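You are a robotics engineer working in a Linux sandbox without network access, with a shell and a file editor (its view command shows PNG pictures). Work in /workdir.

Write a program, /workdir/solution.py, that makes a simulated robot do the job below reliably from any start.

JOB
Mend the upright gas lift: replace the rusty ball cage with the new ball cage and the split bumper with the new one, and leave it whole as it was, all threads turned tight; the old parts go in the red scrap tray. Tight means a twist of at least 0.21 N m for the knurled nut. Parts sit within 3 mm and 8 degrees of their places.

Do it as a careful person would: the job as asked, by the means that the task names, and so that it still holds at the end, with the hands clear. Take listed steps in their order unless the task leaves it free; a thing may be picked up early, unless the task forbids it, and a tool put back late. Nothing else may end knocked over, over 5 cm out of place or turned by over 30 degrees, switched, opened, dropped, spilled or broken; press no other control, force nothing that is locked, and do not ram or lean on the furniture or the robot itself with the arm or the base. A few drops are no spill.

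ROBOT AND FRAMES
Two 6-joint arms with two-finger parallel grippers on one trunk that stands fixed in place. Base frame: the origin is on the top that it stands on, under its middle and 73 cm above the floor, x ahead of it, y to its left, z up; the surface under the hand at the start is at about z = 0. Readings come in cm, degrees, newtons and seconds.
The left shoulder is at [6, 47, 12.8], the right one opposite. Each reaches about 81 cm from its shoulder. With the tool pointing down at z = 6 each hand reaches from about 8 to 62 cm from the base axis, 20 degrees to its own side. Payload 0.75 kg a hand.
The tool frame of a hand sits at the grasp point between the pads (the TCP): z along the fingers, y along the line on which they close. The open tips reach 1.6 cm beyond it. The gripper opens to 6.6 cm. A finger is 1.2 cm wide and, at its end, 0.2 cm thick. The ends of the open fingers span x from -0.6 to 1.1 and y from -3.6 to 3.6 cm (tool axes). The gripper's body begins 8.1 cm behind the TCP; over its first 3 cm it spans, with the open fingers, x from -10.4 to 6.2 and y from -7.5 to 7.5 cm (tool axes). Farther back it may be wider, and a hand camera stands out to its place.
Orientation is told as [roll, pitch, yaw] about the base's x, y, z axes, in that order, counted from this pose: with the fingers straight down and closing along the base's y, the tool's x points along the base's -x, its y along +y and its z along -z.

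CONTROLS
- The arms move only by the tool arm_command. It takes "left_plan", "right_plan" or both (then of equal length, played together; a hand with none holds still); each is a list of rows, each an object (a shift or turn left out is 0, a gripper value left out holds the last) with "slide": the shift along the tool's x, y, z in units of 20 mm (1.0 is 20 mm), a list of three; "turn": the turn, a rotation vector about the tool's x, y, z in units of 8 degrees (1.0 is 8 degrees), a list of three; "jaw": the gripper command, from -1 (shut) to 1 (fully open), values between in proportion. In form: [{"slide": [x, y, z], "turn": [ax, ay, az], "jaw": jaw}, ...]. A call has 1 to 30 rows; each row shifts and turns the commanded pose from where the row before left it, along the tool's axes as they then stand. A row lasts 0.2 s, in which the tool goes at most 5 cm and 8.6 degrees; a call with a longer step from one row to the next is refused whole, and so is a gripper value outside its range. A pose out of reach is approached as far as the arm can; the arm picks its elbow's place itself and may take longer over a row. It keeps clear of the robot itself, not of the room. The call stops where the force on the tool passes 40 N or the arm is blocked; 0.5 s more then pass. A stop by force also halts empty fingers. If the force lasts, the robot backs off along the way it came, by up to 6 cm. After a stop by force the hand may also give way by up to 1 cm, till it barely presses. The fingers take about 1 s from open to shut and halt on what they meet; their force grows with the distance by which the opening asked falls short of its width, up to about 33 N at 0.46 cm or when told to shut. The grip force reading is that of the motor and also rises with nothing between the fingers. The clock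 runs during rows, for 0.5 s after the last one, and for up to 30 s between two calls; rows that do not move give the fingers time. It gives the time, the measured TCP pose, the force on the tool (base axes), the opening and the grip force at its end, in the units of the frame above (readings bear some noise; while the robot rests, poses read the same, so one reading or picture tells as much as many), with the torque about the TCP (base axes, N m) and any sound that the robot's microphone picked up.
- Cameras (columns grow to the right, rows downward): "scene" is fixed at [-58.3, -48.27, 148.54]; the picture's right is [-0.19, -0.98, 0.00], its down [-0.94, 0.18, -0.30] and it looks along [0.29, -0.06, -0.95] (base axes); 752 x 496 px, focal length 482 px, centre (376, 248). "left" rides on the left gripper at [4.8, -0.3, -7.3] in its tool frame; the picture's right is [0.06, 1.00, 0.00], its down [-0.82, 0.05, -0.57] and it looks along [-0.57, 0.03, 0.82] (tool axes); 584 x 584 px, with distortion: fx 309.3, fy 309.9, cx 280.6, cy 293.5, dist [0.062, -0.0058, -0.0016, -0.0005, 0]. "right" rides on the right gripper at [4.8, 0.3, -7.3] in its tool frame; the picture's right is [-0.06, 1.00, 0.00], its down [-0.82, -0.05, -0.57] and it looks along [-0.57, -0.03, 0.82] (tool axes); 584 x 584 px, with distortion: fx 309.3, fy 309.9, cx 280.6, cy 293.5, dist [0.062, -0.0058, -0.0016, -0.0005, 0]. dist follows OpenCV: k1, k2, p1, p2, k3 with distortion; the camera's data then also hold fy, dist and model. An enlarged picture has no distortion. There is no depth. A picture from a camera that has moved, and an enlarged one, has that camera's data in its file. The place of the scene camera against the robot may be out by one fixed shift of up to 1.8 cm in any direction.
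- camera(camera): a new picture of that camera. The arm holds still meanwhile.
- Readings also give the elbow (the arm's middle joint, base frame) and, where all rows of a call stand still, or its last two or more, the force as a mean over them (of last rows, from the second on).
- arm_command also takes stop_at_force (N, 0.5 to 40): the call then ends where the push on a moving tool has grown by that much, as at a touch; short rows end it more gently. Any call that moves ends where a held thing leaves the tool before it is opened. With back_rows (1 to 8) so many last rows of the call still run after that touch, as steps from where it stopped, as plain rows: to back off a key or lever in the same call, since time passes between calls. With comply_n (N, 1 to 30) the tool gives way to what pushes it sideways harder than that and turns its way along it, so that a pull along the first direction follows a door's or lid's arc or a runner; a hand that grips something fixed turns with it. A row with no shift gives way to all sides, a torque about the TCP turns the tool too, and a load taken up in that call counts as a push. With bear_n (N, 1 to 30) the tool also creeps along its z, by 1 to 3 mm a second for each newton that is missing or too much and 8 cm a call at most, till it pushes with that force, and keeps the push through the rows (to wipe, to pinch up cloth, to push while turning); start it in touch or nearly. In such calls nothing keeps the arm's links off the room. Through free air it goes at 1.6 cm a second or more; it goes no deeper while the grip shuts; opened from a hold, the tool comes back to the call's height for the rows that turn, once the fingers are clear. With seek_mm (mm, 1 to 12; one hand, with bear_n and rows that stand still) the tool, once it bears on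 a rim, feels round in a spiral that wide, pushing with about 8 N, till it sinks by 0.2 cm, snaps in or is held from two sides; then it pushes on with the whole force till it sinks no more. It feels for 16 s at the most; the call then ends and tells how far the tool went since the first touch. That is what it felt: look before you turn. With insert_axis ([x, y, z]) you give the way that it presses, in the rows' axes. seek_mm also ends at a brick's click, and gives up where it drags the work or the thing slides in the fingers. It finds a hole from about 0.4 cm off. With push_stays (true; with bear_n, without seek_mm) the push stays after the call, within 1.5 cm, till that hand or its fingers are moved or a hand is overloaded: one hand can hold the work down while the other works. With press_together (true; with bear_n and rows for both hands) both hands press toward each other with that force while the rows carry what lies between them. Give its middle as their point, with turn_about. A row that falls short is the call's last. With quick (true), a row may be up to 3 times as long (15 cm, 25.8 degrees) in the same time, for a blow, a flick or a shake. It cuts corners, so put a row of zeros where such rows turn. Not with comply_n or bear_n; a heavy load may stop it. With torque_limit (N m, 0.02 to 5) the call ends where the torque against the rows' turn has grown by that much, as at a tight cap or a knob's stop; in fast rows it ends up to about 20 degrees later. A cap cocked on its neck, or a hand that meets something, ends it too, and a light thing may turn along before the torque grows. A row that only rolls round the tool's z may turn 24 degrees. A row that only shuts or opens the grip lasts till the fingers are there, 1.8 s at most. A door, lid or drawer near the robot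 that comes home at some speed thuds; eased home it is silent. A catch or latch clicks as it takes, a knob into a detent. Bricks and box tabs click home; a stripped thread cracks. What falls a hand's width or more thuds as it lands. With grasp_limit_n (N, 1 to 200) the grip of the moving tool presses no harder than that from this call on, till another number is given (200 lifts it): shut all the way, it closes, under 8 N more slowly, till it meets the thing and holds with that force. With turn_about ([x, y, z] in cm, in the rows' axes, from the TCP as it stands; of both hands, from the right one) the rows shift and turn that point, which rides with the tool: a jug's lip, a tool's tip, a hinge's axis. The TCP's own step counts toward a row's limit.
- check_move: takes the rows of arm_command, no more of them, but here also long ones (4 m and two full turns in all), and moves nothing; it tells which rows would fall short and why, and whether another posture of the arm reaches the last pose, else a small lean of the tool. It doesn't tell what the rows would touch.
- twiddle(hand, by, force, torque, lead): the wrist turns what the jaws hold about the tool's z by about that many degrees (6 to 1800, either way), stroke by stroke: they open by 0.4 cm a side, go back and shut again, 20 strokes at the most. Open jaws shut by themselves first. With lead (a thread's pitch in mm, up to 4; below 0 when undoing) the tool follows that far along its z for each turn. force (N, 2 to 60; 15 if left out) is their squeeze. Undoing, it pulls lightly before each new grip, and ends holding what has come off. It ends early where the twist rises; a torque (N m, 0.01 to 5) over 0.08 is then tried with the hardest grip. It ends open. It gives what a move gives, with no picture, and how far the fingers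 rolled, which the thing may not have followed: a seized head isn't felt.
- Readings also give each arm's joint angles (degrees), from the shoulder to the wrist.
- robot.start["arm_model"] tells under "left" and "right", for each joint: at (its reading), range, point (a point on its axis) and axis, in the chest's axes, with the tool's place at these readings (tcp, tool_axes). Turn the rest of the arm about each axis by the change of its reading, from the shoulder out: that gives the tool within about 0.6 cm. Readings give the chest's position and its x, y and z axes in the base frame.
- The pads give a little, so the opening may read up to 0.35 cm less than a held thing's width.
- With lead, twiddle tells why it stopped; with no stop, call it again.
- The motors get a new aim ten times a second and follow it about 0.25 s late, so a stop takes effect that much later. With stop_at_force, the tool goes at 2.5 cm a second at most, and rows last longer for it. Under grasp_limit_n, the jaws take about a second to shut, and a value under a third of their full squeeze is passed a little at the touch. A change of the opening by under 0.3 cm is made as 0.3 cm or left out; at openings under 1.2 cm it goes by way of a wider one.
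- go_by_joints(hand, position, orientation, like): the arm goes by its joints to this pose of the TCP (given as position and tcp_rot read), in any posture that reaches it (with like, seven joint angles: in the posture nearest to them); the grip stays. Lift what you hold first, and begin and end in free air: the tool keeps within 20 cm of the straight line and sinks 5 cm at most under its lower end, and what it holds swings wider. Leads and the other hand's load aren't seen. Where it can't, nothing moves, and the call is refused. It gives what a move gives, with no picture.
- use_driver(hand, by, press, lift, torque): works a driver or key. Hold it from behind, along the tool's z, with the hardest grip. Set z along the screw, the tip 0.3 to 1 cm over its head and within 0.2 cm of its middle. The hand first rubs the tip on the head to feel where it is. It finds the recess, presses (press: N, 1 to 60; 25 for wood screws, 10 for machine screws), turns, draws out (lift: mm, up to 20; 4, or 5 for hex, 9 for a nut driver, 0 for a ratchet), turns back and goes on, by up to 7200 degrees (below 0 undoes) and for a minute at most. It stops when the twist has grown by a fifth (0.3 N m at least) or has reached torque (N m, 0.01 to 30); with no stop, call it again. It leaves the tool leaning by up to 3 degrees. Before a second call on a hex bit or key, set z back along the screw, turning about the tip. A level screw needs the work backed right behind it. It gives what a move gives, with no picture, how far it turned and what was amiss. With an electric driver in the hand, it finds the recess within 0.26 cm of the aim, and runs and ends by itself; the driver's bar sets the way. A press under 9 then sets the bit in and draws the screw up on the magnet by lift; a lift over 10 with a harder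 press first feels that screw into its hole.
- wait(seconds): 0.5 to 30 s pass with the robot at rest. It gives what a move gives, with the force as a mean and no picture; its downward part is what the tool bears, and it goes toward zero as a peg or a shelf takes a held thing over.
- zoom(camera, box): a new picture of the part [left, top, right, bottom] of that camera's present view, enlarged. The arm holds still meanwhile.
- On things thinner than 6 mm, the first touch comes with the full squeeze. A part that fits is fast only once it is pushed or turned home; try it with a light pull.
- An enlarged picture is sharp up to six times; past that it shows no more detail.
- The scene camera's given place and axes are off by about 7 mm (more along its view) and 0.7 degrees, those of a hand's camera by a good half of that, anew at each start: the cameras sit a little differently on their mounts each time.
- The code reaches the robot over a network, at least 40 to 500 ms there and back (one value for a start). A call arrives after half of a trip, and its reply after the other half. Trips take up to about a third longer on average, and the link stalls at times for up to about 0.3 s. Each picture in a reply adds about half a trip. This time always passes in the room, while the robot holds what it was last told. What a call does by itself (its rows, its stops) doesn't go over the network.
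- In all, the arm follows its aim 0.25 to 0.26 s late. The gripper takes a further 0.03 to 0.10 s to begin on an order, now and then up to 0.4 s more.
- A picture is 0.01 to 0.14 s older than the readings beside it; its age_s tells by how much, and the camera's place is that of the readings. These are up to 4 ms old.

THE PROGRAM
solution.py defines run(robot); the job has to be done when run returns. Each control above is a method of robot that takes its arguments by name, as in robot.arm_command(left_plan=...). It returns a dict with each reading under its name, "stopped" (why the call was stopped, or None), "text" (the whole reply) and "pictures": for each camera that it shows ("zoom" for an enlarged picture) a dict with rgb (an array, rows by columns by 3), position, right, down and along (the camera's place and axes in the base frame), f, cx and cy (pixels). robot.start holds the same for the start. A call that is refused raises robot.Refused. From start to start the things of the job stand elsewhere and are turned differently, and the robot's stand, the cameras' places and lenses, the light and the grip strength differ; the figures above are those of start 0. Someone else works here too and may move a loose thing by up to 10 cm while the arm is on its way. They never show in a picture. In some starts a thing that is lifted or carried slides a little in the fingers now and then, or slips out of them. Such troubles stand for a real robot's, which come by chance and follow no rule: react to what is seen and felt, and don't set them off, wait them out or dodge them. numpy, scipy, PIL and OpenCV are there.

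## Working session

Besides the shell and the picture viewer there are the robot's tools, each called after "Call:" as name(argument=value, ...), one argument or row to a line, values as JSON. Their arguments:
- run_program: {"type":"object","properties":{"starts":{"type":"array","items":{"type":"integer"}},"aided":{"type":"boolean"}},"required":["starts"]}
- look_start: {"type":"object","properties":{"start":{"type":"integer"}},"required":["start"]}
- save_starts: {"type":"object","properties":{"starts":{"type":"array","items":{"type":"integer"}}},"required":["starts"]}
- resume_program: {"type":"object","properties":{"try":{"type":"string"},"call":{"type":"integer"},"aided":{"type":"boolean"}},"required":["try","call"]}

Start 0 reads:
time: 0.0
left_position: [31.03, 17.06, 26.89]
left_tcp_rot: [0.9, 0.8, -0.2]
left_contact_force: [-0.1, 0.4, 1.0]
left_moment: [0.02, -0.02, 0.03]
left_finger_gap: 6.6
left_grip_force: 0.1
left_joint angles: [50.1, 7.6, 0.0, 72.6, 0.1, 101.1, 49.8]
left_elbow: [12.38, 39.39, 41.7]
right_position: [26.27, -11.77, 29.5]
right_tcp_rot: [-1.1, 0.6, 0.4]
right_contact_force: [-0.4, -0.2, 0.8]
right_moment: [-0.01, 0.01, 0.02]
right_finger_gap: 6.6
right_grip_force: 0.1
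right_joint angles: [60.1, 12.7, 0.0, 60.5, 0.0, 108.1, 59.6]
right_elbow: [12.2, -36.3, 40.81]
chest position: [-0.01, 0.0, 12.8]
chest axes: [[1.0, -0.0004, 0.0], [0.0004, 1.0, 0.0], [0.0, 0.0, 1.0]]
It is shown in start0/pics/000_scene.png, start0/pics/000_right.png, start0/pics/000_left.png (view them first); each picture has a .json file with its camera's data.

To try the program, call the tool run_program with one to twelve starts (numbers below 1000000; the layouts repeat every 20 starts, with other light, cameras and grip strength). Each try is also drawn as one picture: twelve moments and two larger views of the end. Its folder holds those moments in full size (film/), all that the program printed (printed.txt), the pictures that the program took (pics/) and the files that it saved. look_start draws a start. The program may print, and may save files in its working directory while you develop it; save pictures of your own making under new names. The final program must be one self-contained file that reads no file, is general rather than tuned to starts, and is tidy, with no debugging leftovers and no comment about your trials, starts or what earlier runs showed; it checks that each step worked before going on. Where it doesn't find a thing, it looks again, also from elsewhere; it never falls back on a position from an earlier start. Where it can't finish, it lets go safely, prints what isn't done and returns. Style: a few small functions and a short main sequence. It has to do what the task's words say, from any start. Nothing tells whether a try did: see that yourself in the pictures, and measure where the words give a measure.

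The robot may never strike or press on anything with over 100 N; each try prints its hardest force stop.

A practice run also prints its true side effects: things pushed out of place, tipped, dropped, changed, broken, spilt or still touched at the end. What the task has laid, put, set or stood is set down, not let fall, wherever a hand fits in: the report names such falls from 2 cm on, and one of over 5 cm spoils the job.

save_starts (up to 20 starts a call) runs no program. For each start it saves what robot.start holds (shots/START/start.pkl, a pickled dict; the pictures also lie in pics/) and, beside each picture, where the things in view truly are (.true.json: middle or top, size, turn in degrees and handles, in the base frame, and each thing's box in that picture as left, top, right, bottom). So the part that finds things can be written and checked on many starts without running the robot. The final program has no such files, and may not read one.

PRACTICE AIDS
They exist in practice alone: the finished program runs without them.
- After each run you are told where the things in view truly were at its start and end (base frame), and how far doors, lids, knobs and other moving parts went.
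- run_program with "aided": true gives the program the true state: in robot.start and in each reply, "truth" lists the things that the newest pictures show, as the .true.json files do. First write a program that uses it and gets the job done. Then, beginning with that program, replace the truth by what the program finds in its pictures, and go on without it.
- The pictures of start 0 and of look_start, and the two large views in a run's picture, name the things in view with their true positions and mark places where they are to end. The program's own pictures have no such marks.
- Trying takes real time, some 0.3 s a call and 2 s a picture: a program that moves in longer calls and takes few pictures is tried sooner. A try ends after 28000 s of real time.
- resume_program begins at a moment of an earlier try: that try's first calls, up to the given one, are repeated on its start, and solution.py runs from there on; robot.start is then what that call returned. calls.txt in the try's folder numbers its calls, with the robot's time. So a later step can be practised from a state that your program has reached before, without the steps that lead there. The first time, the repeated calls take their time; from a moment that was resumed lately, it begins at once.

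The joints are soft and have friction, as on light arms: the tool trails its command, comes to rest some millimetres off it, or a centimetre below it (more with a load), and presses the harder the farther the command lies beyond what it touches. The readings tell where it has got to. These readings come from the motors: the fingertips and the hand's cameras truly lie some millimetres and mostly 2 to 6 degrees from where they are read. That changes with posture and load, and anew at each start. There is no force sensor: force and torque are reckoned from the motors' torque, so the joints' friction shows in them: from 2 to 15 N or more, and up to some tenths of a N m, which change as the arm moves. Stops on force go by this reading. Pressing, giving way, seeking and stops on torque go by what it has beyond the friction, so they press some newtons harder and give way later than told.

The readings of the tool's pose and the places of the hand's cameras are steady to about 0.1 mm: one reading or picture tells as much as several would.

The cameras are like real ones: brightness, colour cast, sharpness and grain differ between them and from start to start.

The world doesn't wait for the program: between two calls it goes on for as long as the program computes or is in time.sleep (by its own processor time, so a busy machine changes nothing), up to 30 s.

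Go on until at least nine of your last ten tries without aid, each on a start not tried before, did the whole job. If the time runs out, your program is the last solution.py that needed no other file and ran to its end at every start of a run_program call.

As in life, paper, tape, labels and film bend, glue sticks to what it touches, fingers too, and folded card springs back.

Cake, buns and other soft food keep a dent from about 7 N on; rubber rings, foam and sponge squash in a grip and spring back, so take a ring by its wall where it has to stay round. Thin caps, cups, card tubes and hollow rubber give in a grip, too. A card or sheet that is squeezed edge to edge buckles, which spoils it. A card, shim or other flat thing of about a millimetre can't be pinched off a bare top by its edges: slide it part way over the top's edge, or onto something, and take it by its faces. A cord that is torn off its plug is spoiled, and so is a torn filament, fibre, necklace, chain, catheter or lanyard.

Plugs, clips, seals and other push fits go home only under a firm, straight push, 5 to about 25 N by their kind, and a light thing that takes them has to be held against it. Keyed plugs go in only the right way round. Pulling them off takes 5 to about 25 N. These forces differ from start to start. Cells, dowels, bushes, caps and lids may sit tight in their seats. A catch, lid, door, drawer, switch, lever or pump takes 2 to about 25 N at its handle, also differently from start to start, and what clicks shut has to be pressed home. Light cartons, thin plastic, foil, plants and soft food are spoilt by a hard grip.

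```bash
cd /workdir; ls -laR . | head -50; cat start0/pics/*.json; nproc; free -g; python3 -c "import numpy, scipy, cv2, PIL; print(numpy.__version__, scipy.__version__, cv2.__version__, PIL.__version__)"; python3 --version
```

```text
.:
total 16
drwxr-xr-x  4 agent agent 4096 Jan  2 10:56 .
drwxr-xr-x 22 root  root  4096 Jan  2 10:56 ..
drwxr-xr-x  2 agent agent 4096 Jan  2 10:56 pics
drwxr-xr-x  3 agent agent 4096 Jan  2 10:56 start0

./pics:
total 8
drwxr-xr-x 2 agent agent 4096 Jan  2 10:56 .
drwxr-xr-x 4 agent agent 4096 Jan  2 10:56 ..

./start0:
total 12
drwxr-xr-x 3 agent agent 4096 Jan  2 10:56 .
drwxr-xr-x 4 agent agent 4096 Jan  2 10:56 ..
drwxr-xr-x 2 agent agent 4096 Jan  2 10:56 pics

./start0/pics:
total 1440
drwxr-xr-x 2 agent agent   4096 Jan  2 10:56 .
drwxr-xr-x 3 agent agent   4096 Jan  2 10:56 ..
-rw-r--r-- 1 agent agent    274 Jan  1  1970 000_left.json
-rw-r--r-- 1 agent agent 409734 Jan  1  1970 000_left.png
-rw-r--r-- 1 agent agent    276 Jan  1  1970 000_right.json
-rw-r--r-- 1 agent agent 373146 Jan  1  1970 000_right.png
-rw-r--r-- 1 agent agent    198 Jan  1  1970 000_scene.json
-rw-r--r-- 1 agent agent 660309 Jan  1  1970 000_scene.png
{"position": [26.36, 16.71, 34.26], "right": [-0.0548, 0.9983, 0.0175], "down": [0.8243, 0.0353, 0.5651], "along": [0.5635, 0.0455, -0.8249], "f": 309.3, "cx": 280.6, "cy": 293.5, "fy": 309.9, "dist": [0.062, -0.0058, -0.0016, -0.0005, 0], "model": "radial", "age_s": 0.043}{"position": [21.57, -11.4, 36.76], "right": [0.0529, 0.9985, -0.0181], "down": [0.8223, -0.0331, 0.5681], "along": [0.5666, -0.0449, -0.8228], "f": 309.3, "cx": 280.6, "cy": 293.5, "fy": 309.9, "dist": [0.062, -0.0058, -0.0016, -0.0005, 0], "model": "radial", "age_s": 0.047}{"position": [-58.3, -48.27, 148.54], "right": [-0.1879, -0.9822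, 0.0], "down": [-0.9372, 0.1793, -0.2991], "along": [0.2938, -0.0562, -0.9542], "f": 482.2, "cx": 376.0, "cy": 248.0, "age_s": 0.022}2
               total        used        free      shared  buff/cache   available
Mem:               3           0           3           0           0           3
Swap:              0           0           0
2.3.5 1.16.1 4.12.0 12.3.0
Python 3.13.15
```

View /workdir/start0/pics/000_scene.png

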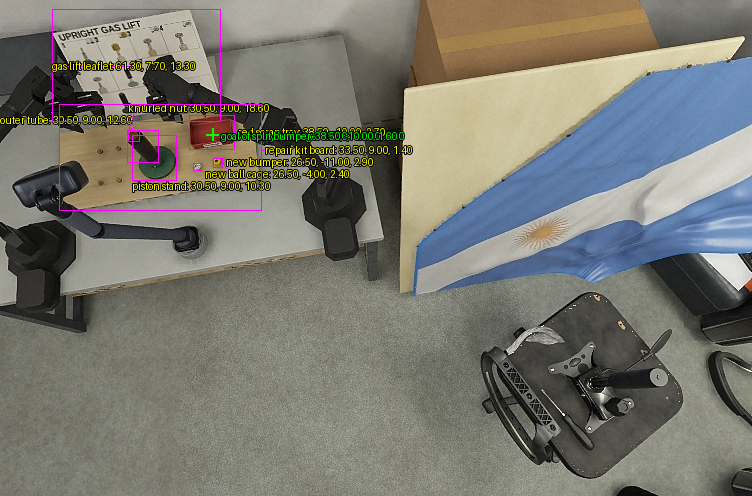

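View /workdir/start0/pics/000_right.png

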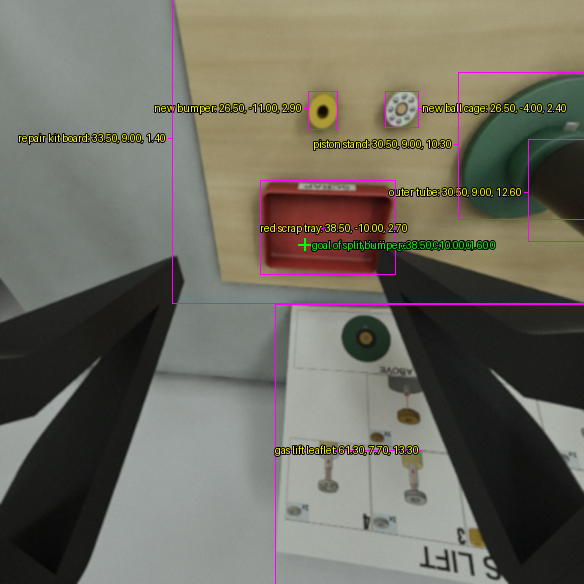

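View /workdir/start0/pics/000_left.png

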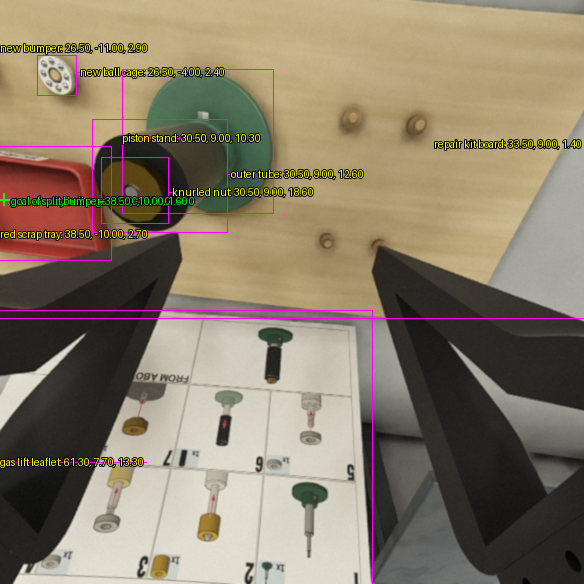

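Call:
save_starts(
  starts=[0,1,2,3,4,5,6,7,8,9,10,11,12,13,14,15,16,17,18,19],
)

```text
shots/0: start.pkl, pics/000_scene.true.json, pics/000_right.true.json, pics/000_left.true.json
shots/1: start.pkl, pics/000_scene.true.json, pics/000_right.true.json, pics/000_left.true.json
shots/2: start.pkl, pics/000_scene.true.json, pics/000_right.true.json, pics/000_left.true.json
shots/3: start.pkl, pics/000_scene.true.json, pics/000_right.true.json, pics/000_left.true.json
shots/4: start.pkl, pics/000_scene.true.json, pics/000_right.true.json, pics/000_left.true.json
shots/5: start.pkl, pics/000_scene.true.json, pics/000_right.true.json, pics/000_left.true.json
shots/6: start.pkl, pics/000_scene.true.json, pics/000_right.true.json, pics/000_left.true.json
shots/7: start.pkl, pics/000_scene.true.json, pics/000_right.true.json, pics/000_left.true.json
shots/8: start.pkl, pics/000_scene.true.json, pics/000_right.true.json, pics/000_left.true.json
shots/9: start.pkl, pics/000_scene.true.json, pics/000_right.true.json, pics/000_left.true.json
shots/10: start.pkl, pics/000_scene.true.json, pics/000_right.true.json, pics/000_left.true.json
shots/11: start.pkl, pics/000_scene.true.json, pics/000_right.true.json, pics/000_left.true.json
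shots/12: start.pkl, pics/000_scene.true.json, pics/000_right.true.json, pics/000_left.true.json
shots/13: start.pkl, pics/000_scene.true.json, pics/000_right.true.json, pics/000_left.true.json
shots/14: start.pkl, pics/000_scene.true.json, pics/000_right.true.json, pics/000_left.true.json
shots/15: start.pkl, pics/000_scene.true.json, pics/000_right.true.json, pics/000_left.true.json
shots/16: start.pkl, pics/000_scene.true.json, pics/000_right.true.json, pics/000_left.true.json
shots/17: start.pkl, pics/000_scene.true.json, pics/000_right.true.json, pics/000_left.true.json
shots/18: start.pkl, pics/000_scene.true.json, pics/000_right.true.json, pics/000_left.true.json
shots/19: start.pkl, pics/000_scene.true.json, pics/000_right.true.json, pics/000_left.true.json
```

```bash
cd /workdir; ls -R shots/0; cat shots/0/pics/000_scene.true.json; echo; cat shots/0/pics/000_left.true.json; echo; python3 -c "
import pickle
d=pickle.load(open('shots/0/start.pkl','rb'))
for k,v in d.items():
    if k=='pictures':
        for c,p in v.items(): print(c,{a:(b if a!='rgb' else b.shape) for a,b in p.items()})
    else: print(k,':',v)
"
```

```text
shots/0:
pics
start.pkl

shots/0/pics:
000_left.json
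000_left.png
000_left.true.json
000_right.json
000_right.png
000_right.true.json
000_scene.json
000_scene.png
000_scene.true.json
{"time_s": 0.0, "things": [{"name": "new bumper", "centre": [26.5, -11.0, 2.9], "size": [2.5, 2.5, 1.8], "yaw": -90.0, "tilt": 0, "foot_top_z": [2.0, 3.8], "box": [213, 158, 222, 167]}, {"name": "new ball cage", "centre": [26.5, -4.0, 2.4], "size": [2.6, 2.6, 0.8], "yaw": -90.0, "tilt": 0, "foot_top_z": [2.0, 2.8], "box": [193, 163, 201, 170]}, {"name": "outer tube", "centre": [30.5, 9.0, 12.6], "size": [5.0, 5.0, 10.8], "yaw": -90.0, "tilt": 0, "foot_top_z": [7.2, 18.0], "box": [127, 130, 158, 162]}, {"name": "knurled nut", "centre": [30.5, 9.0, 18.6], "size": [3.0, 3.0, 1.3], "yaw": -90.0, "tilt": 0, "foot_top_z": [18.0, 19.3], "box": [128, 131, 139, 141]}, {"name": "red scrap tray", "top": [38.5, -10.0, 1.6], "size": [13.4, 9.4], "yaw": -90.0}, {"name": "piston stand", "centre": [30.5, 9.0, 10.3], "size": [12.0, 12.0, 18.2], "yaw": -90.0, "tilt": 0, "foot_top_z": [1.2, 19.4], "box": [132, 135, 176, 180]}, {"name": "repair kit board", "centre": [33.5, 9.0, 1.4], "size": [66.0, 30.0, 2.7], "yaw": -90.0, "tilt": 0, "foot_top_z": [0.0, 2.7], "box": [59, 104, 261, 210]}, {"name": "red scrap tray", "centre": [38.5, -10.0, 2.7], "size": [14.0, 10.0, 3.0], "yaw": -90.0, "tilt": 0, "foot_top_z": [1.2, 4.2], "box": [189, 115, 234, 149]}, {"name": "gas lift leaflet", "centre": [61.3, 7.7, 13.3], "size": [42.0, 19.3, 26.5], "yaw": -88.0, "tilt": 0, "foot_top_z": [0.0, 26.5], "box": [52, 9, 220, 121]}]}
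{"time_s": 0.0, "things": [{"name": "new bumper", "centre": [26.5, -11.0, 2.9], "size": [2.5, 2.5, 1.8], "yaw": -90.0, "tilt": 0, "foot_top_z": [2.0, 3.8], "box": [-36, 41, -10, 80]}, {"name": "new ball cage", "centre": [26.5, -4.0, 2.4], "size": [2.6, 2.6, 0.8], "yaw": -90.0, "tilt": 0, "foot_top_z": [2.0, 2.8], "box": [37, 55, 76, 95]}, {"name": "outer tube", "centre": [30.5, 9.0, 12.6], "size": [5.0, 5.0, 10.8], "yaw": -90.0, "tilt": 0, "foot_top_z": [7.2, 18.0], "box": [92, 119, 227, 232]}, {"name": "knurled nut", "centre": [30.5, 9.0, 18.6], "size": [3.0, 3.0, 1.3], "yaw": -90.0, "tilt": 0, "foot_top_z": [18.0, 19.3], "box": [101, 157, 168, 223]}, {"name": "red scrap tray", "top": [38.5, -10.0, 1.6], "size": [13.4, 9.4], "yaw": -90.0}, {"name": "piston stand", "centre": [30.5, 9.0, 10.3], "size": [12.0, 12.0, 18.2], "yaw": -90.0, "tilt": 0, "foot_top_z": [1.2, 19.4], "box": [122, 69, 273, 213]}, {"name": "repair kit board", "centre": [33.5, 9.0, 1.4], "size": [66.0, 30.0, 2.7], "yaw": -90.0, "tilt": 0, "foot_top_z": [0.0, 2.7], "box": [-40, -29, 600, 318]}, {"name": "red scrap tray", "centre": [38.5, -10.0, 2.7], "size": [14.0, 10.0, 3.0], "yaw": -90.0, "tilt": 0, "foot_top_z": [1.2, 4.2], "box": [-30, 146, 111, 260]}, {"name": "gas lift leaflet", "centre": [61.3, 7.7, 13.3], "size": [42.0, 19.3, 26.5], "yaw": -88.0, "tilt": 0, "foot_top_z": [0.0, 26.5], "box": [-38, 310, 372, 612]}]}
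stopped : None
text : time: 0.0
left_position: [31.03, 17.06, 26.89]
left_tcp_rot: [0.9, 0.8, -0.2]
left_contact_force: [-0.1, 0.4, 1.0]
left_moment: [0.02, -0.02, 0.03]
left_finger_gap: 6.6
left_grip_force: 0.1
left_joint angles: [50.1, 7.6, 0.0, 72.6, 0.1, 101.1, 49.8]
left_elbow: [12.38, 39.39, 41.7]
right_position: [26.27, -11.77, 29.5]
right_tcp_rot: [-1.1, 0.6, 0.4]
right_contact_force: [-0.4, -0.2, 0.8]
right_moment: [-0.01, 0.01, 0.02]
right_finger_gap: 6.6
right_grip_force: 0.1
right_joint angles: [60.1, 12.7, 0.0, 60.5, 0.0, 108.1, 59.6]
right_elbow: [12.2, -36.3, 40.81]
chest position: [-0.01, 0.0, 12.8]
chest axes: [[1.0, -0.0004, 0.0], [0.0004, 1.0, 0.0], [0.0, 0.0, 1.0]]
time : 0.0
left_position : [31.03, 17.06, 26.89]
left_tcp_rot : [0.9, 0.8, -0.2]
left_contact_force : [-0.1, 0.4, 1.0]
left_moment : [0.02, -0.02, 0.03]
left_finger_gap : 6.6
left_grip_force : 0.1
left_joint angles : [50.1, 7.6, 0.0, 72.6, 0.1, 101.1, 49.8]
left_elbow : [12.38, 39.39, 41.7]
right_position : [26.27, -11.77, 29.5]
right_tcp_rot : [-1.1, 0.6, 0.4]
right_contact_force : [-0.4, -0.2, 0.8]
right_moment : [-0.01, 0.01, 0.02]
right_finger_gap : 6.6
right_grip_force : 0.1
right_joint angles : [60.1, 12.7, 0.0, 60.5, 0.0, 108.1, 59.6]
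right_elbow : [12.2, -36.3, 40.81]
chest position : [-0.01, 0.0, 12.8]
chest axes : [[1.0, -0.0004, 0.0], [0.0004, 1.0, 0.0], [0.0, 0.0, 1.0]]
scene {'position': array([-58.3 , -48.27, 148.54]), 'right': array([-0.1879, -0.9822,  0.    ]), 'down': array([-0.9372,  0.1793, -0.2991]), 'along': array([ 0.2938, -0.0562, -0.9542]), 'f': 482.2, 'cx': 376.0, 'cy': 248.0, 'age_s': 0.022, 'rgb': (496, 752, 3)}
right {'position': array([ 21.57, -11.4 ,  36.76]), 'right': array([ 0.0529,  0.9985, -0.0181]), 'down': array([ 0.8223, -0.0331,  0.5681]), 'along': array([ 0.5666, -0.0449, -0.8228]), 'f': 309.3, 'cx': 280.6, 'cy': 293.5, 'fy': 309.9, 'dist': array([ 0.062 , -0.0058, -0.0016, -0.0005,  0.    ]), 'model': 'radial', 'age_s': 0.047, 'rgb': (584, 584, 3)}
left {'position': array([26.36, 16.71, 34.26]), 'right': array([-0.0548,  0.9983,  0.0175]), 'down': array([0.8243, 0.0353, 0.5651]), 'along': array([ 0.5635,  0.0455, -0.8249]), 'f': 309.3, 'cx': 280.6, 'cy': 293.5, 'fy': 309.9, 'dist': array([ 0.062 , -0.0058, -0.0016, -0.0005,  0.    ]), 'model': 'radial', 'age_s': 0.043, 'rgb': (584, 584, 3)}
arm_model : {'left': {'at': [50.07, 7.64, 0.01, 72.55, 0.06, 101.06, 49.8], 'range': [[-175.0, 175.0], [-104.0, 70.0], [0.0, 0.0], [2.0, 178.0], [-175.0, 175.0], [-105.0, 126.0], [-175.0, 175.0]], 'point': [[6.0, 47.0, -4.8], [6.0, 47.0, 0.0], [6.0, 47.0, 0.0], [12.35, 39.42, 28.95], [25.0, 24.3, 32.35], [31.32, 16.75, 34.06], [31.17, 16.92, 23.58]], 'axis': [[0.0, 0.0, -1.0], [0.7668, 0.6419, 0.0], [0.0, 0.0, 0.0], [0.7668, 0.6419, 0.0], [-0.6325, 0.7556, -0.1703], [0.7669, 0.6417, -0.001], [0.0148, -0.0161, 0.9998]], 'slides': [False, False, False, False, False, False, False], 'tcp': [31.04, 17.07, 14.09], 'tool_axes': [[-0.9999, 0.0039, 0.014], [0.0042, 0.9999, 0.016], [-0.014, 0.0161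, -0.9998]]}, 'right': {'at': [60.07, 12.67, 0.0, 60.46, 0.03, 108.11, 59.59], 'range': [[-175.0, 175.0], [-104.0, 70.0], [0.0, 0.0], [2.0, 178.0], [-175.0, 175.0], [-105.0, 126.0], [-175.0, 175.0]], 'point': [[6.0, -47.0, -4.8], [6.0, -47.0, 0.0], [6.0, -47.0, 0.0], [12.18, -36.26, 27.97], [21.73, -19.67, 33.77], [26.5, -11.38, 36.67], [26.39, -11.57, 26.2]], 'axis': [[0.0, 0.0, 1.0], [-0.8667, 0.4989, 0.0], [0.0, 0.0, 0.0], [-0.8667, 0.4989, 0.0], [0.4774, 0.8294, 0.2902], [-0.8667, 0.4988, 0.0004], [-0.0112, -0.0186, -0.9998]], 'slides': [False, False, False, False, False, False, False], 'tcp': [26.29, -11.75, 16.7], 'tool_axes': [[-0.9999, -0.0078, 0.0105], [-0.008, 0.9998, -0.0185], [-0.0104, -0.0186, -0.9998]]}}
```

```bash
cd /workdir; python3 -c "
import json,pickle
for s in range(20):
    t=json.load(open(f'shots/{s}/pics/000_scene.true.json'))
    d=pickle.load(open(f'shots/{s}/start.pkl','rb'))
    print(s, 'L',d['left_position'],'R',d['right_position'],'cam',d['pictures']['scene']['position'],d['pictures']['scene']['f'],d['pictures']['left']['f'],d['pictures']['scene']['rgb'].shape,d['chest position'])
    for th in t['things']:
        print('    ',th['name'],th.get('centre',th.get('top')),th['size'],th['yaw'])
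" | head -220
python3 -c "
from PIL import Image
W=Image.new('RGB',(752*3,496*4))
for s in range(12):
    W.paste(Image.open(f'/workdir/shots/{s}/pics/000_scene.png'),(752*(s%3),496*(s//3)))
W.save('/workdir/m_scene.png')
"
```

```text
0 L [31.03, 17.06, 26.89] R [26.27, -11.77, 29.5] cam [-58.3  -48.27 148.54] 482.2 309.3 (496, 752, 3) [-0.01, 0.0, 12.8]
     new bumper [26.5, -11.0, 2.9] [2.5, 2.5, 1.8] -90.0
     new ball cage [26.5, -4.0, 2.4] [2.6, 2.6, 0.8] -90.0
     outer tube [30.5, 9.0, 12.6] [5.0, 5.0, 10.8] -90.0
     knurled nut [30.5, 9.0, 18.6] [3.0, 3.0, 1.3] -90.0
     red scrap tray [38.5, -10.0, 1.6] [13.4, 9.4] -90.0
     piston stand [30.5, 9.0, 10.3] [12.0, 12.0, 18.2] -90.0
     repair kit board [33.5, 9.0, 1.4] [66.0, 30.0, 2.7] -90.0
     red scrap tray [38.5, -10.0, 2.7] [14.0, 10.0, 3.0] -90.0
     gas lift leaflet [61.3, 7.7, 13.3] [42.0, 19.3, 26.5] -88.0
1 L [33.75, 24.73, 26.88] R [28.41, -4.01, 26.72] cam [-15.75 -46.99 153.68] 297.8 309.3 (496, 752, 3) [-0.01, -0.01, 12.79]
     new bumper [26.5, -6.0, 2.9] [2.5, 2.5, 1.8] -90.0
     new ball cage [26.5, 1.0, 2.4] [2.6, 2.6, 0.8] -90.0
     outer tube [30.5, 14.0, 12.6] [5.0, 5.0, 10.8] -90.0
     knurled nut [30.5, 14.0, 18.6] [3.0, 3.0, 1.3] -90.0
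     red scrap tray [38.5, -5.0, 1.6] [13.4, 9.4] -90.0
     piston stand [30.5, 14.0, 10.3] [12.0, 12.0, 18.2] -90.0
     red scrap tray [38.5, -5.0, 2.7] [14.0, 10.0, 3.0] -90.0
     repair kit board [33.5, 14.0, 1.4] [66.0, 30.0, 2.7] -90.0
     gas lift leaflet [62.0, 13.5, 13.3] [42.0, 19.3, 26.5] -89.0
2 L [29.87, 19.07, 26.86] R [27.62, -7.93, 26.72] cam [-35.53 -62.62 154.09] 274.2 309.3 (496, 752, 3) [-0.0, 0.01, 12.8]
     new bumper [26.5, -6.0, 2.9] [2.5, 2.5, 1.8] -90.0
     new ball cage [26.5, 1.0, 2.4] [2.6, 2.6, 0.8] -90.0
     outer tube [30.5, 14.0, 12.6] [5.0, 5.0, 10.8] -90.0
     knurled nut [30.5, 14.0, 18.6] [3.0, 3.0, 1.3] -90.0
     red scrap tray [35.8, -4.1, 1.6] [13.4, 9.4] -99.0
     piston stand [30.5, 14.0, 10.3] [12.0, 12.0, 18.2] -90.0
     red scrap tray [35.8, -4.1, 2.7] [14.0, 10.0, 3.0] -99.0
     repair kit board [33.5, 14.0, 1.4] [66.0, 30.0, 2.7] -90.0
     gas lift leaflet [60.7, 15.9, 13.3] [42.0, 19.3, 26.5] -90.0
3 L [29.54, 19.49, 26.86] R [28.43, -3.92, 26.71] cam [-13.31  -0.43 144.43] 479.4 309.3 (496, 752, 3) [0.0, -0.01, 12.79]
     new bumper [26.5, -6.0, 2.9] [2.5, 2.5, 1.8] -90.0
     new ball cage [26.5, 1.0, 2.4] [2.6, 2.6, 0.8] -90.0
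     outer tube [30.5, 14.0, 12.6] [5.0, 5.0, 10.8] -90.0
     knurled nut [30.5, 14.0, 18.6] [3.0, 3.0, 1.3] -90.0
     red scrap tray [38.5, -5.0, 1.6] [13.4, 9.4] -90.0
     piston stand [30.5, 14.0, 10.3] [12.0, 12.0, 18.2] -90.0
     red scrap tray [38.5, -5.0, 2.7] [14.0, 10.0, 3.0] -90.0
     repair kit board [33.5, 14.0, 1.4] [66.0, 30.0, 2.7] -90.0
     gas lift leaflet [60.2, 15.8, 13.3] [42.0, 19.3, 26.5] -92.0
4 L [29.99, 18.85, 29.73] R [27.94, -6.72, 26.78] cam [12.17 92.12 30.66] 567.0 309.3 (496, 752, 3) [0.01, -0.0, 12.79]
     new bumper [26.5, -6.0, 2.9] [2.5, 2.5, 1.8] -90.0
     new ball cage [26.5, 1.0, 2.4] [2.6, 2.6, 0.8] -90.0
     outer tube [30.5, 14.0, 12.6] [5.0, 5.0, 10.8] -90.0
     knurled nut [30.5, 14.0, 18.6] [3.0, 3.0, 1.3] -90.0
     red scrap tray [38.5, -5.0, 1.6] [13.4, 9.4] -90.0
     piston stand [30.5, 14.0, 10.3] [12.0, 12.0, 18.2] -90.0
     red scrap tray [38.5, -5.0, 2.7] [14.0, 10.0, 3.0] -90.0
     repair kit board [33.5, 14.0, 1.4] [66.0, 30.0, 2.7] -90.0
     gas lift leaflet [60.8, 12.8, 13.3] [42.0, 19.3, 26.5] -89.0
5 L [29.8, 19.11, 26.93] R [28.04, -6.39, 26.7] cam [-12.87  -5.86 145.87] 474.0 309.3 (496, 752, 3) [-0.03, 0.01, 12.8]
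     new bumper [26.5, -6.0, 2.9] [2.5, 2.5, 1.8] -90.0
     new ball cage [26.5, 1.0, 2.4] [2.6, 2.6, 0.8] -90.0
     outer tube [30.5, 14.0, 12.6] [5.0, 5.0, 10.8] -90.0
     knurled nut [30.5, 14.0, 18.6] [3.0, 3.0, 1.3] -90.0
     red scrap tray [38.5, -5.0, 1.6] [13.4, 9.4] -90.0
     piston stand [30.5, 14.0, 10.3] [12.0, 12.0, 18.2] -90.0
     repair kit board [33.5, 14.0, 1.4] [66.0, 30.0, 2.7] -90.0
     red scrap tray [38.5, -5.0, 2.7] [14.0, 10.0, 3.0] -90.0
     gas lift leaflet [60.9, 14.9, 13.3] [42.0, 19.3, 26.5] -91.0
6 L [27.47, 22.41, 30.57] R [28.07, -5.98, 26.69] cam [-42.06 -55.79 150.75] 316.5 309.3 (496, 752, 3) [0.0, 0.0, 12.8]
     new bumper [26.5, -6.0, 2.9] [2.5, 2.5, 1.8] -90.0
     new ball cage [26.5, 1.0, 2.4] [2.6, 2.6, 0.8] -90.0
     outer tube [30.5, 14.0, 12.6] [5.0, 5.0, 10.8] -90.0
     knurled nut [30.5, 14.0, 18.6] [3.0, 3.0, 1.3] -90.0
     red scrap tray [38.5, -5.0, 1.6] [13.4, 9.4] -90.0
     red scrap tray [38.5, -5.0, 2.7] [14.0, 10.0, 3.0] -90.0
     piston stand [30.5, 14.0, 10.3] [12.0, 12.0, 18.2] -90.0
     repair kit board [33.5, 14.0, 1.4] [66.0, 30.0, 2.7] -90.0
     gas lift leaflet [61.0, 9.1, 13.3] [42.0, 19.3, 26.5] -88.0
7 L [30.08, 18.67, 26.91] R [28.24, -5.16, 26.75] cam [-38.26   5.05 141.26] 413.5 309.3 (496, 752, 3) [-0.01, -0.02, 12.81]
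     new bumper [26.5, -6.0, 2.9] [2.5, 2.5, 1.8] -90.0
     new ball cage [26.5, 1.0, 2.4] [2.6, 2.6, 0.8] -90.0
     outer tube [30.5, 14.0, 12.6] [5.0, 5.0, 10.8] -90.0
     knurled nut [30.5, 14.0, 18.6] [3.0, 3.0, 1.3] -90.0
     red scrap tray [38.5, -5.0, 1.6] [13.4, 9.4] -90.0
     piston stand [30.5, 14.0, 10.3] [12.0, 12.0, 18.2] -90.0
     red scrap tray [38.5, -5.0, 2.7] [14.0, 10.0, 3.0] -90.0
     repair kit board [33.5, 14.0, 1.4] [66.0, 30.0, 2.7] -90.0
     gas lift leaflet [61.9, 14.9, 13.3] [42.0, 19.3, 26.5] -90.0
8 L [33.67, 24.84, 26.91] R [28.37, -4.46, 26.73] cam [ 6.78 94.56 23.66] 546.3 309.3 (496, 752, 3) [-0.02, 0.0, 12.81]
     new bumper [26.5, -6.0, 2.9] [2.5, 2.5, 1.8] -90.0
     new ball cage [26.5, 1.0, 2.4] [2.6, 2.6, 0.8] -90.0
     outer tube [30.5, 14.0, 12.6] [5.0, 5.0, 10.8] -90.0
     knurled nut [30.5, 14.0, 18.6] [3.0, 3.0, 1.3] -90.0
     red scrap tray [38.5, -5.0, 1.6] [13.4, 9.4] -90.0
     piston stand [30.5, 14.0, 10.3] [12.0, 12.0, 18.2] -90.0
     red scrap tray [38.5, -5.0, 2.7] [14.0, 10.0, 3.0] -90.0
     repair kit board [33.5, 14.0, 1.4] [66.0, 30.0, 2.7] -90.0
     gas lift leaflet [60.4, 13.0, 13.3] [42.0, 19.3, 26.5] -88.0
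9 L [32.18, 26.85, 26.86] R [28.28, -5.34, 26.73] cam [-74.76 -40.76 143.59] 483.6 309.3 (496, 752, 3) [0.01, 0.01, 12.8]
     new bumper [26.5, -6.0, 2.9] [2.5, 2.5, 1.8] -90.0
     new ball cage [26.5, 1.0, 2.4] [2.6, 2.6, 0.8] -90.0
     outer tube [30.5, 14.0, 12.6] [5.0, 5.0, 10.8] -90.0
     knurled nut [30.5, 14.0, 18.6] [3.0, 3.0, 1.3] -90.0
     red scrap tray [38.5, -5.0, 1.6] [13.4, 9.4] -90.0
     piston stand [30.5, 14.0, 10.3] [12.0, 12.0, 18.2] -90.0
     red scrap tray [38.5, -5.0, 2.7] [14.0, 10.0, 3.0] -90.0
     repair kit board [33.5, 14.0, 1.4] [66.0, 30.0, 2.7] -90.0
     gas lift leaflet [60.7, 12.7, 13.3] [42.0, 19.3, 26.5] -90.0
10 L [26.27, 12.29, 31.01] R [32.92, -12.58, 26.76] cam [-36.75 -38.39 147.55] 435.0 309.3 (496, 752, 3) [0.0, 0.0, 12.8]
     new bumper [26.5, -11.0, 2.9] [2.5, 2.5, 1.8] -90.0
     new ball cage [26.5, -4.0, 2.4] [2.6, 2.6, 0.8] -90.0
     outer tube [30.5, 9.0, 12.6] [5.0, 5.0, 10.8] -90.0
     knurled nut [30.5, 9.0, 18.6] [3.0, 3.0, 1.3] -90.0
     red scrap tray [38.5, -10.0, 1.6] [13.4, 9.4] -90.0
     red scrap tray [38.5, -10.0, 2.7] [14.0, 10.0, 3.0] -90.0
     piston stand [30.5, 9.0, 10.3] [12.0, 12.0, 18.2] -90.0
     repair kit board [33.5, 9.0, 1.4] [66.0, 30.0, 2.7] -90.0
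     gas lift leaflet [60.7, 0.5, 13.3] [42.0, 19.3, 26.5] -89.0
11 L [31.71, 15.62, 26.8] R [32.87, -12.6, 26.82] cam [-37.09  55.05  93.89] 620.1 309.3 (496, 752, 3) [0.0, 0.0, 12.8]
     new bumper [26.5, -11.0, 2.9] [2.5, 2.5, 1.8] -90.0
     new ball cage [26.5, -4.0, 2.4] [2.6, 2.6, 0.8] -90.0
     outer tube [30.5, 9.0, 12.6] [5.0, 5.0, 10.8] -90.0
     knurled nut [30.5, 9.0, 18.6] [3.0, 3.0, 1.3] -90.0
     red scrap tray [38.5, -10.0, 1.6] [13.4, 9.4] -90.0
     piston stand [30.5, 9.0, 10.3] [12.0, 12.0, 18.2] -90.0
     red scrap tray [38.5, -10.0, 2.7] [14.0, 10.0, 3.0] -90.0
     repair kit board [33.5, 9.0, 1.4] [66.0, 30.0, 2.7] -90.0
     gas lift leaflet [61.0, 2.6, 13.3] [42.0, 19.3, 26.5] -90.0
12 L [30.54, 17.74, 26.84] R [28.13, -6.04, 26.68] cam [ 8.63 93.03 29.99] 549.0 309.3 (496, 752, 3) [-0.01, 0.02, 12.79]
     new bumper [26.5, -6.0, 2.9] [2.5, 2.5, 1.8] -90.0
     new ball cage [26.5, 1.0, 2.4] [2.6, 2.6, 0.8] -90.0
     outer tube [30.5, 14.0, 12.6] [5.0, 5.0, 10.8] -90.0
     knurled nut [30.5, 14.0, 18.6] [3.0, 3.0, 1.3] -90.0
     red scrap tray [38.5, -5.0, 1.6] [13.4, 9.4] -90.0
     piston stand [30.5, 14.0, 10.3] [12.0, 12.0, 18.2] -90.0
     repair kit board [33.5, 14.0, 1.4] [66.0, 30.0, 2.7] -90.0
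     red scrap tray [38.5, -5.0, 2.7] [14.0, 10.0, 3.0] -90.0
     gas lift leaflet [61.2, 12.0, 13.3] [42.0, 19.3, 26.5] -91.0
13 L [27.11, 10.21, 30.56] R [33.67, -10.18, 26.73] cam [ -6.45 117.79  54.89] 681.4 309.3 (496, 752, 3) [-0.01, -0.01, 12.79]
     new bumper [26.5, -11.0, 2.9] [2.5, 2.5, 1.8] -90.0
     new ball cage [26.5, -4.0, 2.4] [2.6, 2.6, 0.8] -90.0
     outer tube [30.5, 9.0, 12.6] [5.0, 5.0, 10.8] -90.0
     knurled nut [30.5, 9.0, 18.6] [3.0, 3.0, 1.3] -90.0
     red scrap tray [38.5, -10.0, 1.6] [13.4, 9.4] -90.0
     red scrap tray [38.5, -10.0, 2.7] [14.0, 10.0, 3.0] -90.0
     piston stand [30.5, 9.0, 10.3] [12.0, 12.0, 18.2] -90.0
     repair kit board [33.5, 9.0, 1.4] [66.0, 30.0, 2.7] -90.0
     gas lift leaflet [62.0, 4.6, 13.3] [42.0, 19.3, 26.5] -91.0
14 L [29.47, 19.73, 26.88] R [28.2, -5.34, 26.69] cam [-63.92 -43.04 146.24] 486.4 309.3 (496, 752, 3) [-0.01, 0.0, 12.79]
     new bumper [26.5, -6.0, 2.9] [2.5, 2.5, 1.8] -90.0
     new ball cage [26.5, 1.0, 2.4] [2.6, 2.6, 0.8] -90.0
     outer tube [30.5, 14.0, 12.6] [5.0, 5.0, 10.8] -90.0
     knurled nut [30.5, 14.0, 18.6] [3.0, 3.0, 1.3] -90.0
     red scrap tray [38.5, -5.0, 1.6] [13.4, 9.4] -90.0
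     piston stand [30.5, 14.0, 10.3] [12.0, 12.0, 18.2] -90.0
     red scrap tray [38.5, -5.0, 2.7] [14.0, 10.0, 3.0] -90.0
     repair kit board [33.5, 14.0, 1.4] [66.0, 30.0, 2.7] -90.0
     gas lift leaflet [60.9, 9.1, 13.3] [42.0, 19.3, 26.5] -92.0
15 L [32.15, 14.75, 26.82] R [33.33, -11.24, 26.75] cam [-43.23 -63.87 152.24] 292.5 309.3 (496, 752, 3) [-0.01, 0.0, 12.79]
     new bumper [26.5, -11.0, 2.9] [2.5, 2.5, 1.8] -90.0
     new ball cage [26.5, -4.0, 2.4] [2.6, 2.6, 0.8] -90.0
     outer tube [30.5, 9.0, 12.6] [5.0, 5.0, 10.8] -90.0
     knurled nut [30.5, 9.0, 18.6] [3.0, 3.0, 1.3] -90.0
     red scrap tray [38.5, -10.0, 1.6] [13.4, 9.4] -90.0
     piston stand [30.5, 9.0, 10.3] [12.0, 12.0, 18.2] -90.0
     red scrap tray [38.5, -10.0, 2.7] [14.0, 10.0, 3.0] -90.0
     repair kit board [33.5, 9.0, 1.4] [66.0, 30.0, 2.7] -90.0
     gas lift leaflet [60.9, 8.7, 13.3] [42.0, 19.3, 26.5] -87.0
16 L [30.39, 18.2, 29.1] R [28.39, -4.43, 26.73] cam [-15.69   0.58 143.76] 463.6 309.3 (496, 752, 3) [0.0, -0.02, 12.81]
     new bumper [26.5, -6.0, 2.9] [2.5, 2.5, 1.8] -90.0
     new ball cage [26.5, 1.0, 2.4] [2.6, 2.6, 0.8] -90.0
     outer tube [30.5, 14.0, 12.6] [5.0, 5.0, 10.8] -90.0
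     knurled nut [30.5, 14.0, 18.6] [3.0, 3.0, 1.3] -90.0
     red scrap tray [38.5, -5.0, 1.6] [13.4, 9.4] -90.0
     piston stand [30.5, 14.0, 10.3] [12.0, 12.0, 18.2] -90.0
     red scrap tray [38.5, -5.0, 2.7] [14.0, 10.0, 3.0] -90.0
     repair kit board [33.5, 14.0, 1.4] [66.0, 30.0, 2.7] -90.0
     gas lift leaflet [61.4, 14.2, 13.3] [42.0, 19.3, 26.5] -92.0
17 L [33.86, 24.66, 26.88] R [28.27, -4.86, 26.73] cam [-46.17 -79.69 150.53] 266.3 309.3 (496, 752, 3) [0.01, -0.0, 12.78]
     new bumper [26.5, -6.0, 2.9] [2.5, 2.5, 1.8] -90.0
     new ball cage [26.5, 1.0, 2.4] [2.6, 2.6, 0.8] -90.0
     outer tube [30.5, 14.0, 12.6] [5.0, 5.0, 10.8] -90.0
     knurled nut [30.5, 14.0, 18.6] [3.0, 3.0, 1.3] -90.0
     red scrap tray [38.5, -5.0, 1.6] [13.4, 9.4] -90.0
     piston stand [30.5, 14.0, 10.3] [12.0, 12.0, 18.2] -90.0
     red scrap tray [38.5, -5.0, 2.7] [14.0, 10.0, 3.0] -90.0
     repair kit board [33.5, 14.0, 1.4] [66.0, 30.0, 2.7] -90.0
     gas lift leaflet [60.2, 14.0, 13.3] [42.0, 19.3, 26.5] -90.0
18 L [27.56, 22.4, 31.87] R [27.59, -8.08, 26.73] cam [ -9.85   5.22 140.53] 506.9 309.3 (496, 752, 3) [-0.0, -0.01, 12.8]
     new bumper [26.5, -6.0, 2.9] [2.5, 2.5, 1.8] -90.0
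     new ball cage [26.5, 1.0, 2.4] [2.6, 2.6, 0.8] -90.0
     outer tube [30.5, 14.0, 12.6] [5.0, 5.0, 10.8] -90.0
     knurled nut [30.5, 14.0, 18.6] [3.0, 3.0, 1.3] -90.0
     red scrap tray [38.5, -5.0, 1.6] [13.4, 9.4] -90.0
     red scrap tray [38.5, -5.0, 2.7] [14.0, 10.0, 3.0] -90.0
     piston stand [30.5, 14.0, 10.3] [12.0, 12.0, 18.2] -90.0
     repair kit board [33.5, 14.0, 1.4] [66.0, 30.0, 2.7] -90.0
     gas lift leaflet [60.5, 14.0, 13.3] [42.0, 19.3, 26.5] -90.0
19 L [29.38, 19.71, 26.88] R [28.59, -2.79, 26.71] cam [-59.96 -74.86 148.46] 279.0 309.3 (496, 752, 3) [-0.03, -0.01, 12.81]
     new bumper [26.5, -6.0, 2.9] [2.5, 2.5, 1.8] -90.0
     new ball cage [26.5, 1.0, 2.4] [2.6, 2.6, 0.8] -90.0
     outer tube [30.5, 14.0, 12.6] [5.0, 5.0, 10.8] -90.0
     knurled nut [30.5, 14.0, 18.6] [3.0, 3.0, 1.3] -90.0
     red scrap tray [38.5, -5.0, 1.6] [13.4, 9.4] -90.0
     piston stand [30.5, 14.0, 10.3] [12.0, 12.0, 18.2] -90.0
     red scrap tray [38.5, -5.0, 2.7] [14.0, 10.0, 3.0] -90.0
     repair kit board [33.5, 14.0, 1.4] [66.0, 30.0, 2.7] -90.0
     gas lift leaflet [60.5, 14.0, 13.3] [42.0, 19.3, 26.5] -90.0
```

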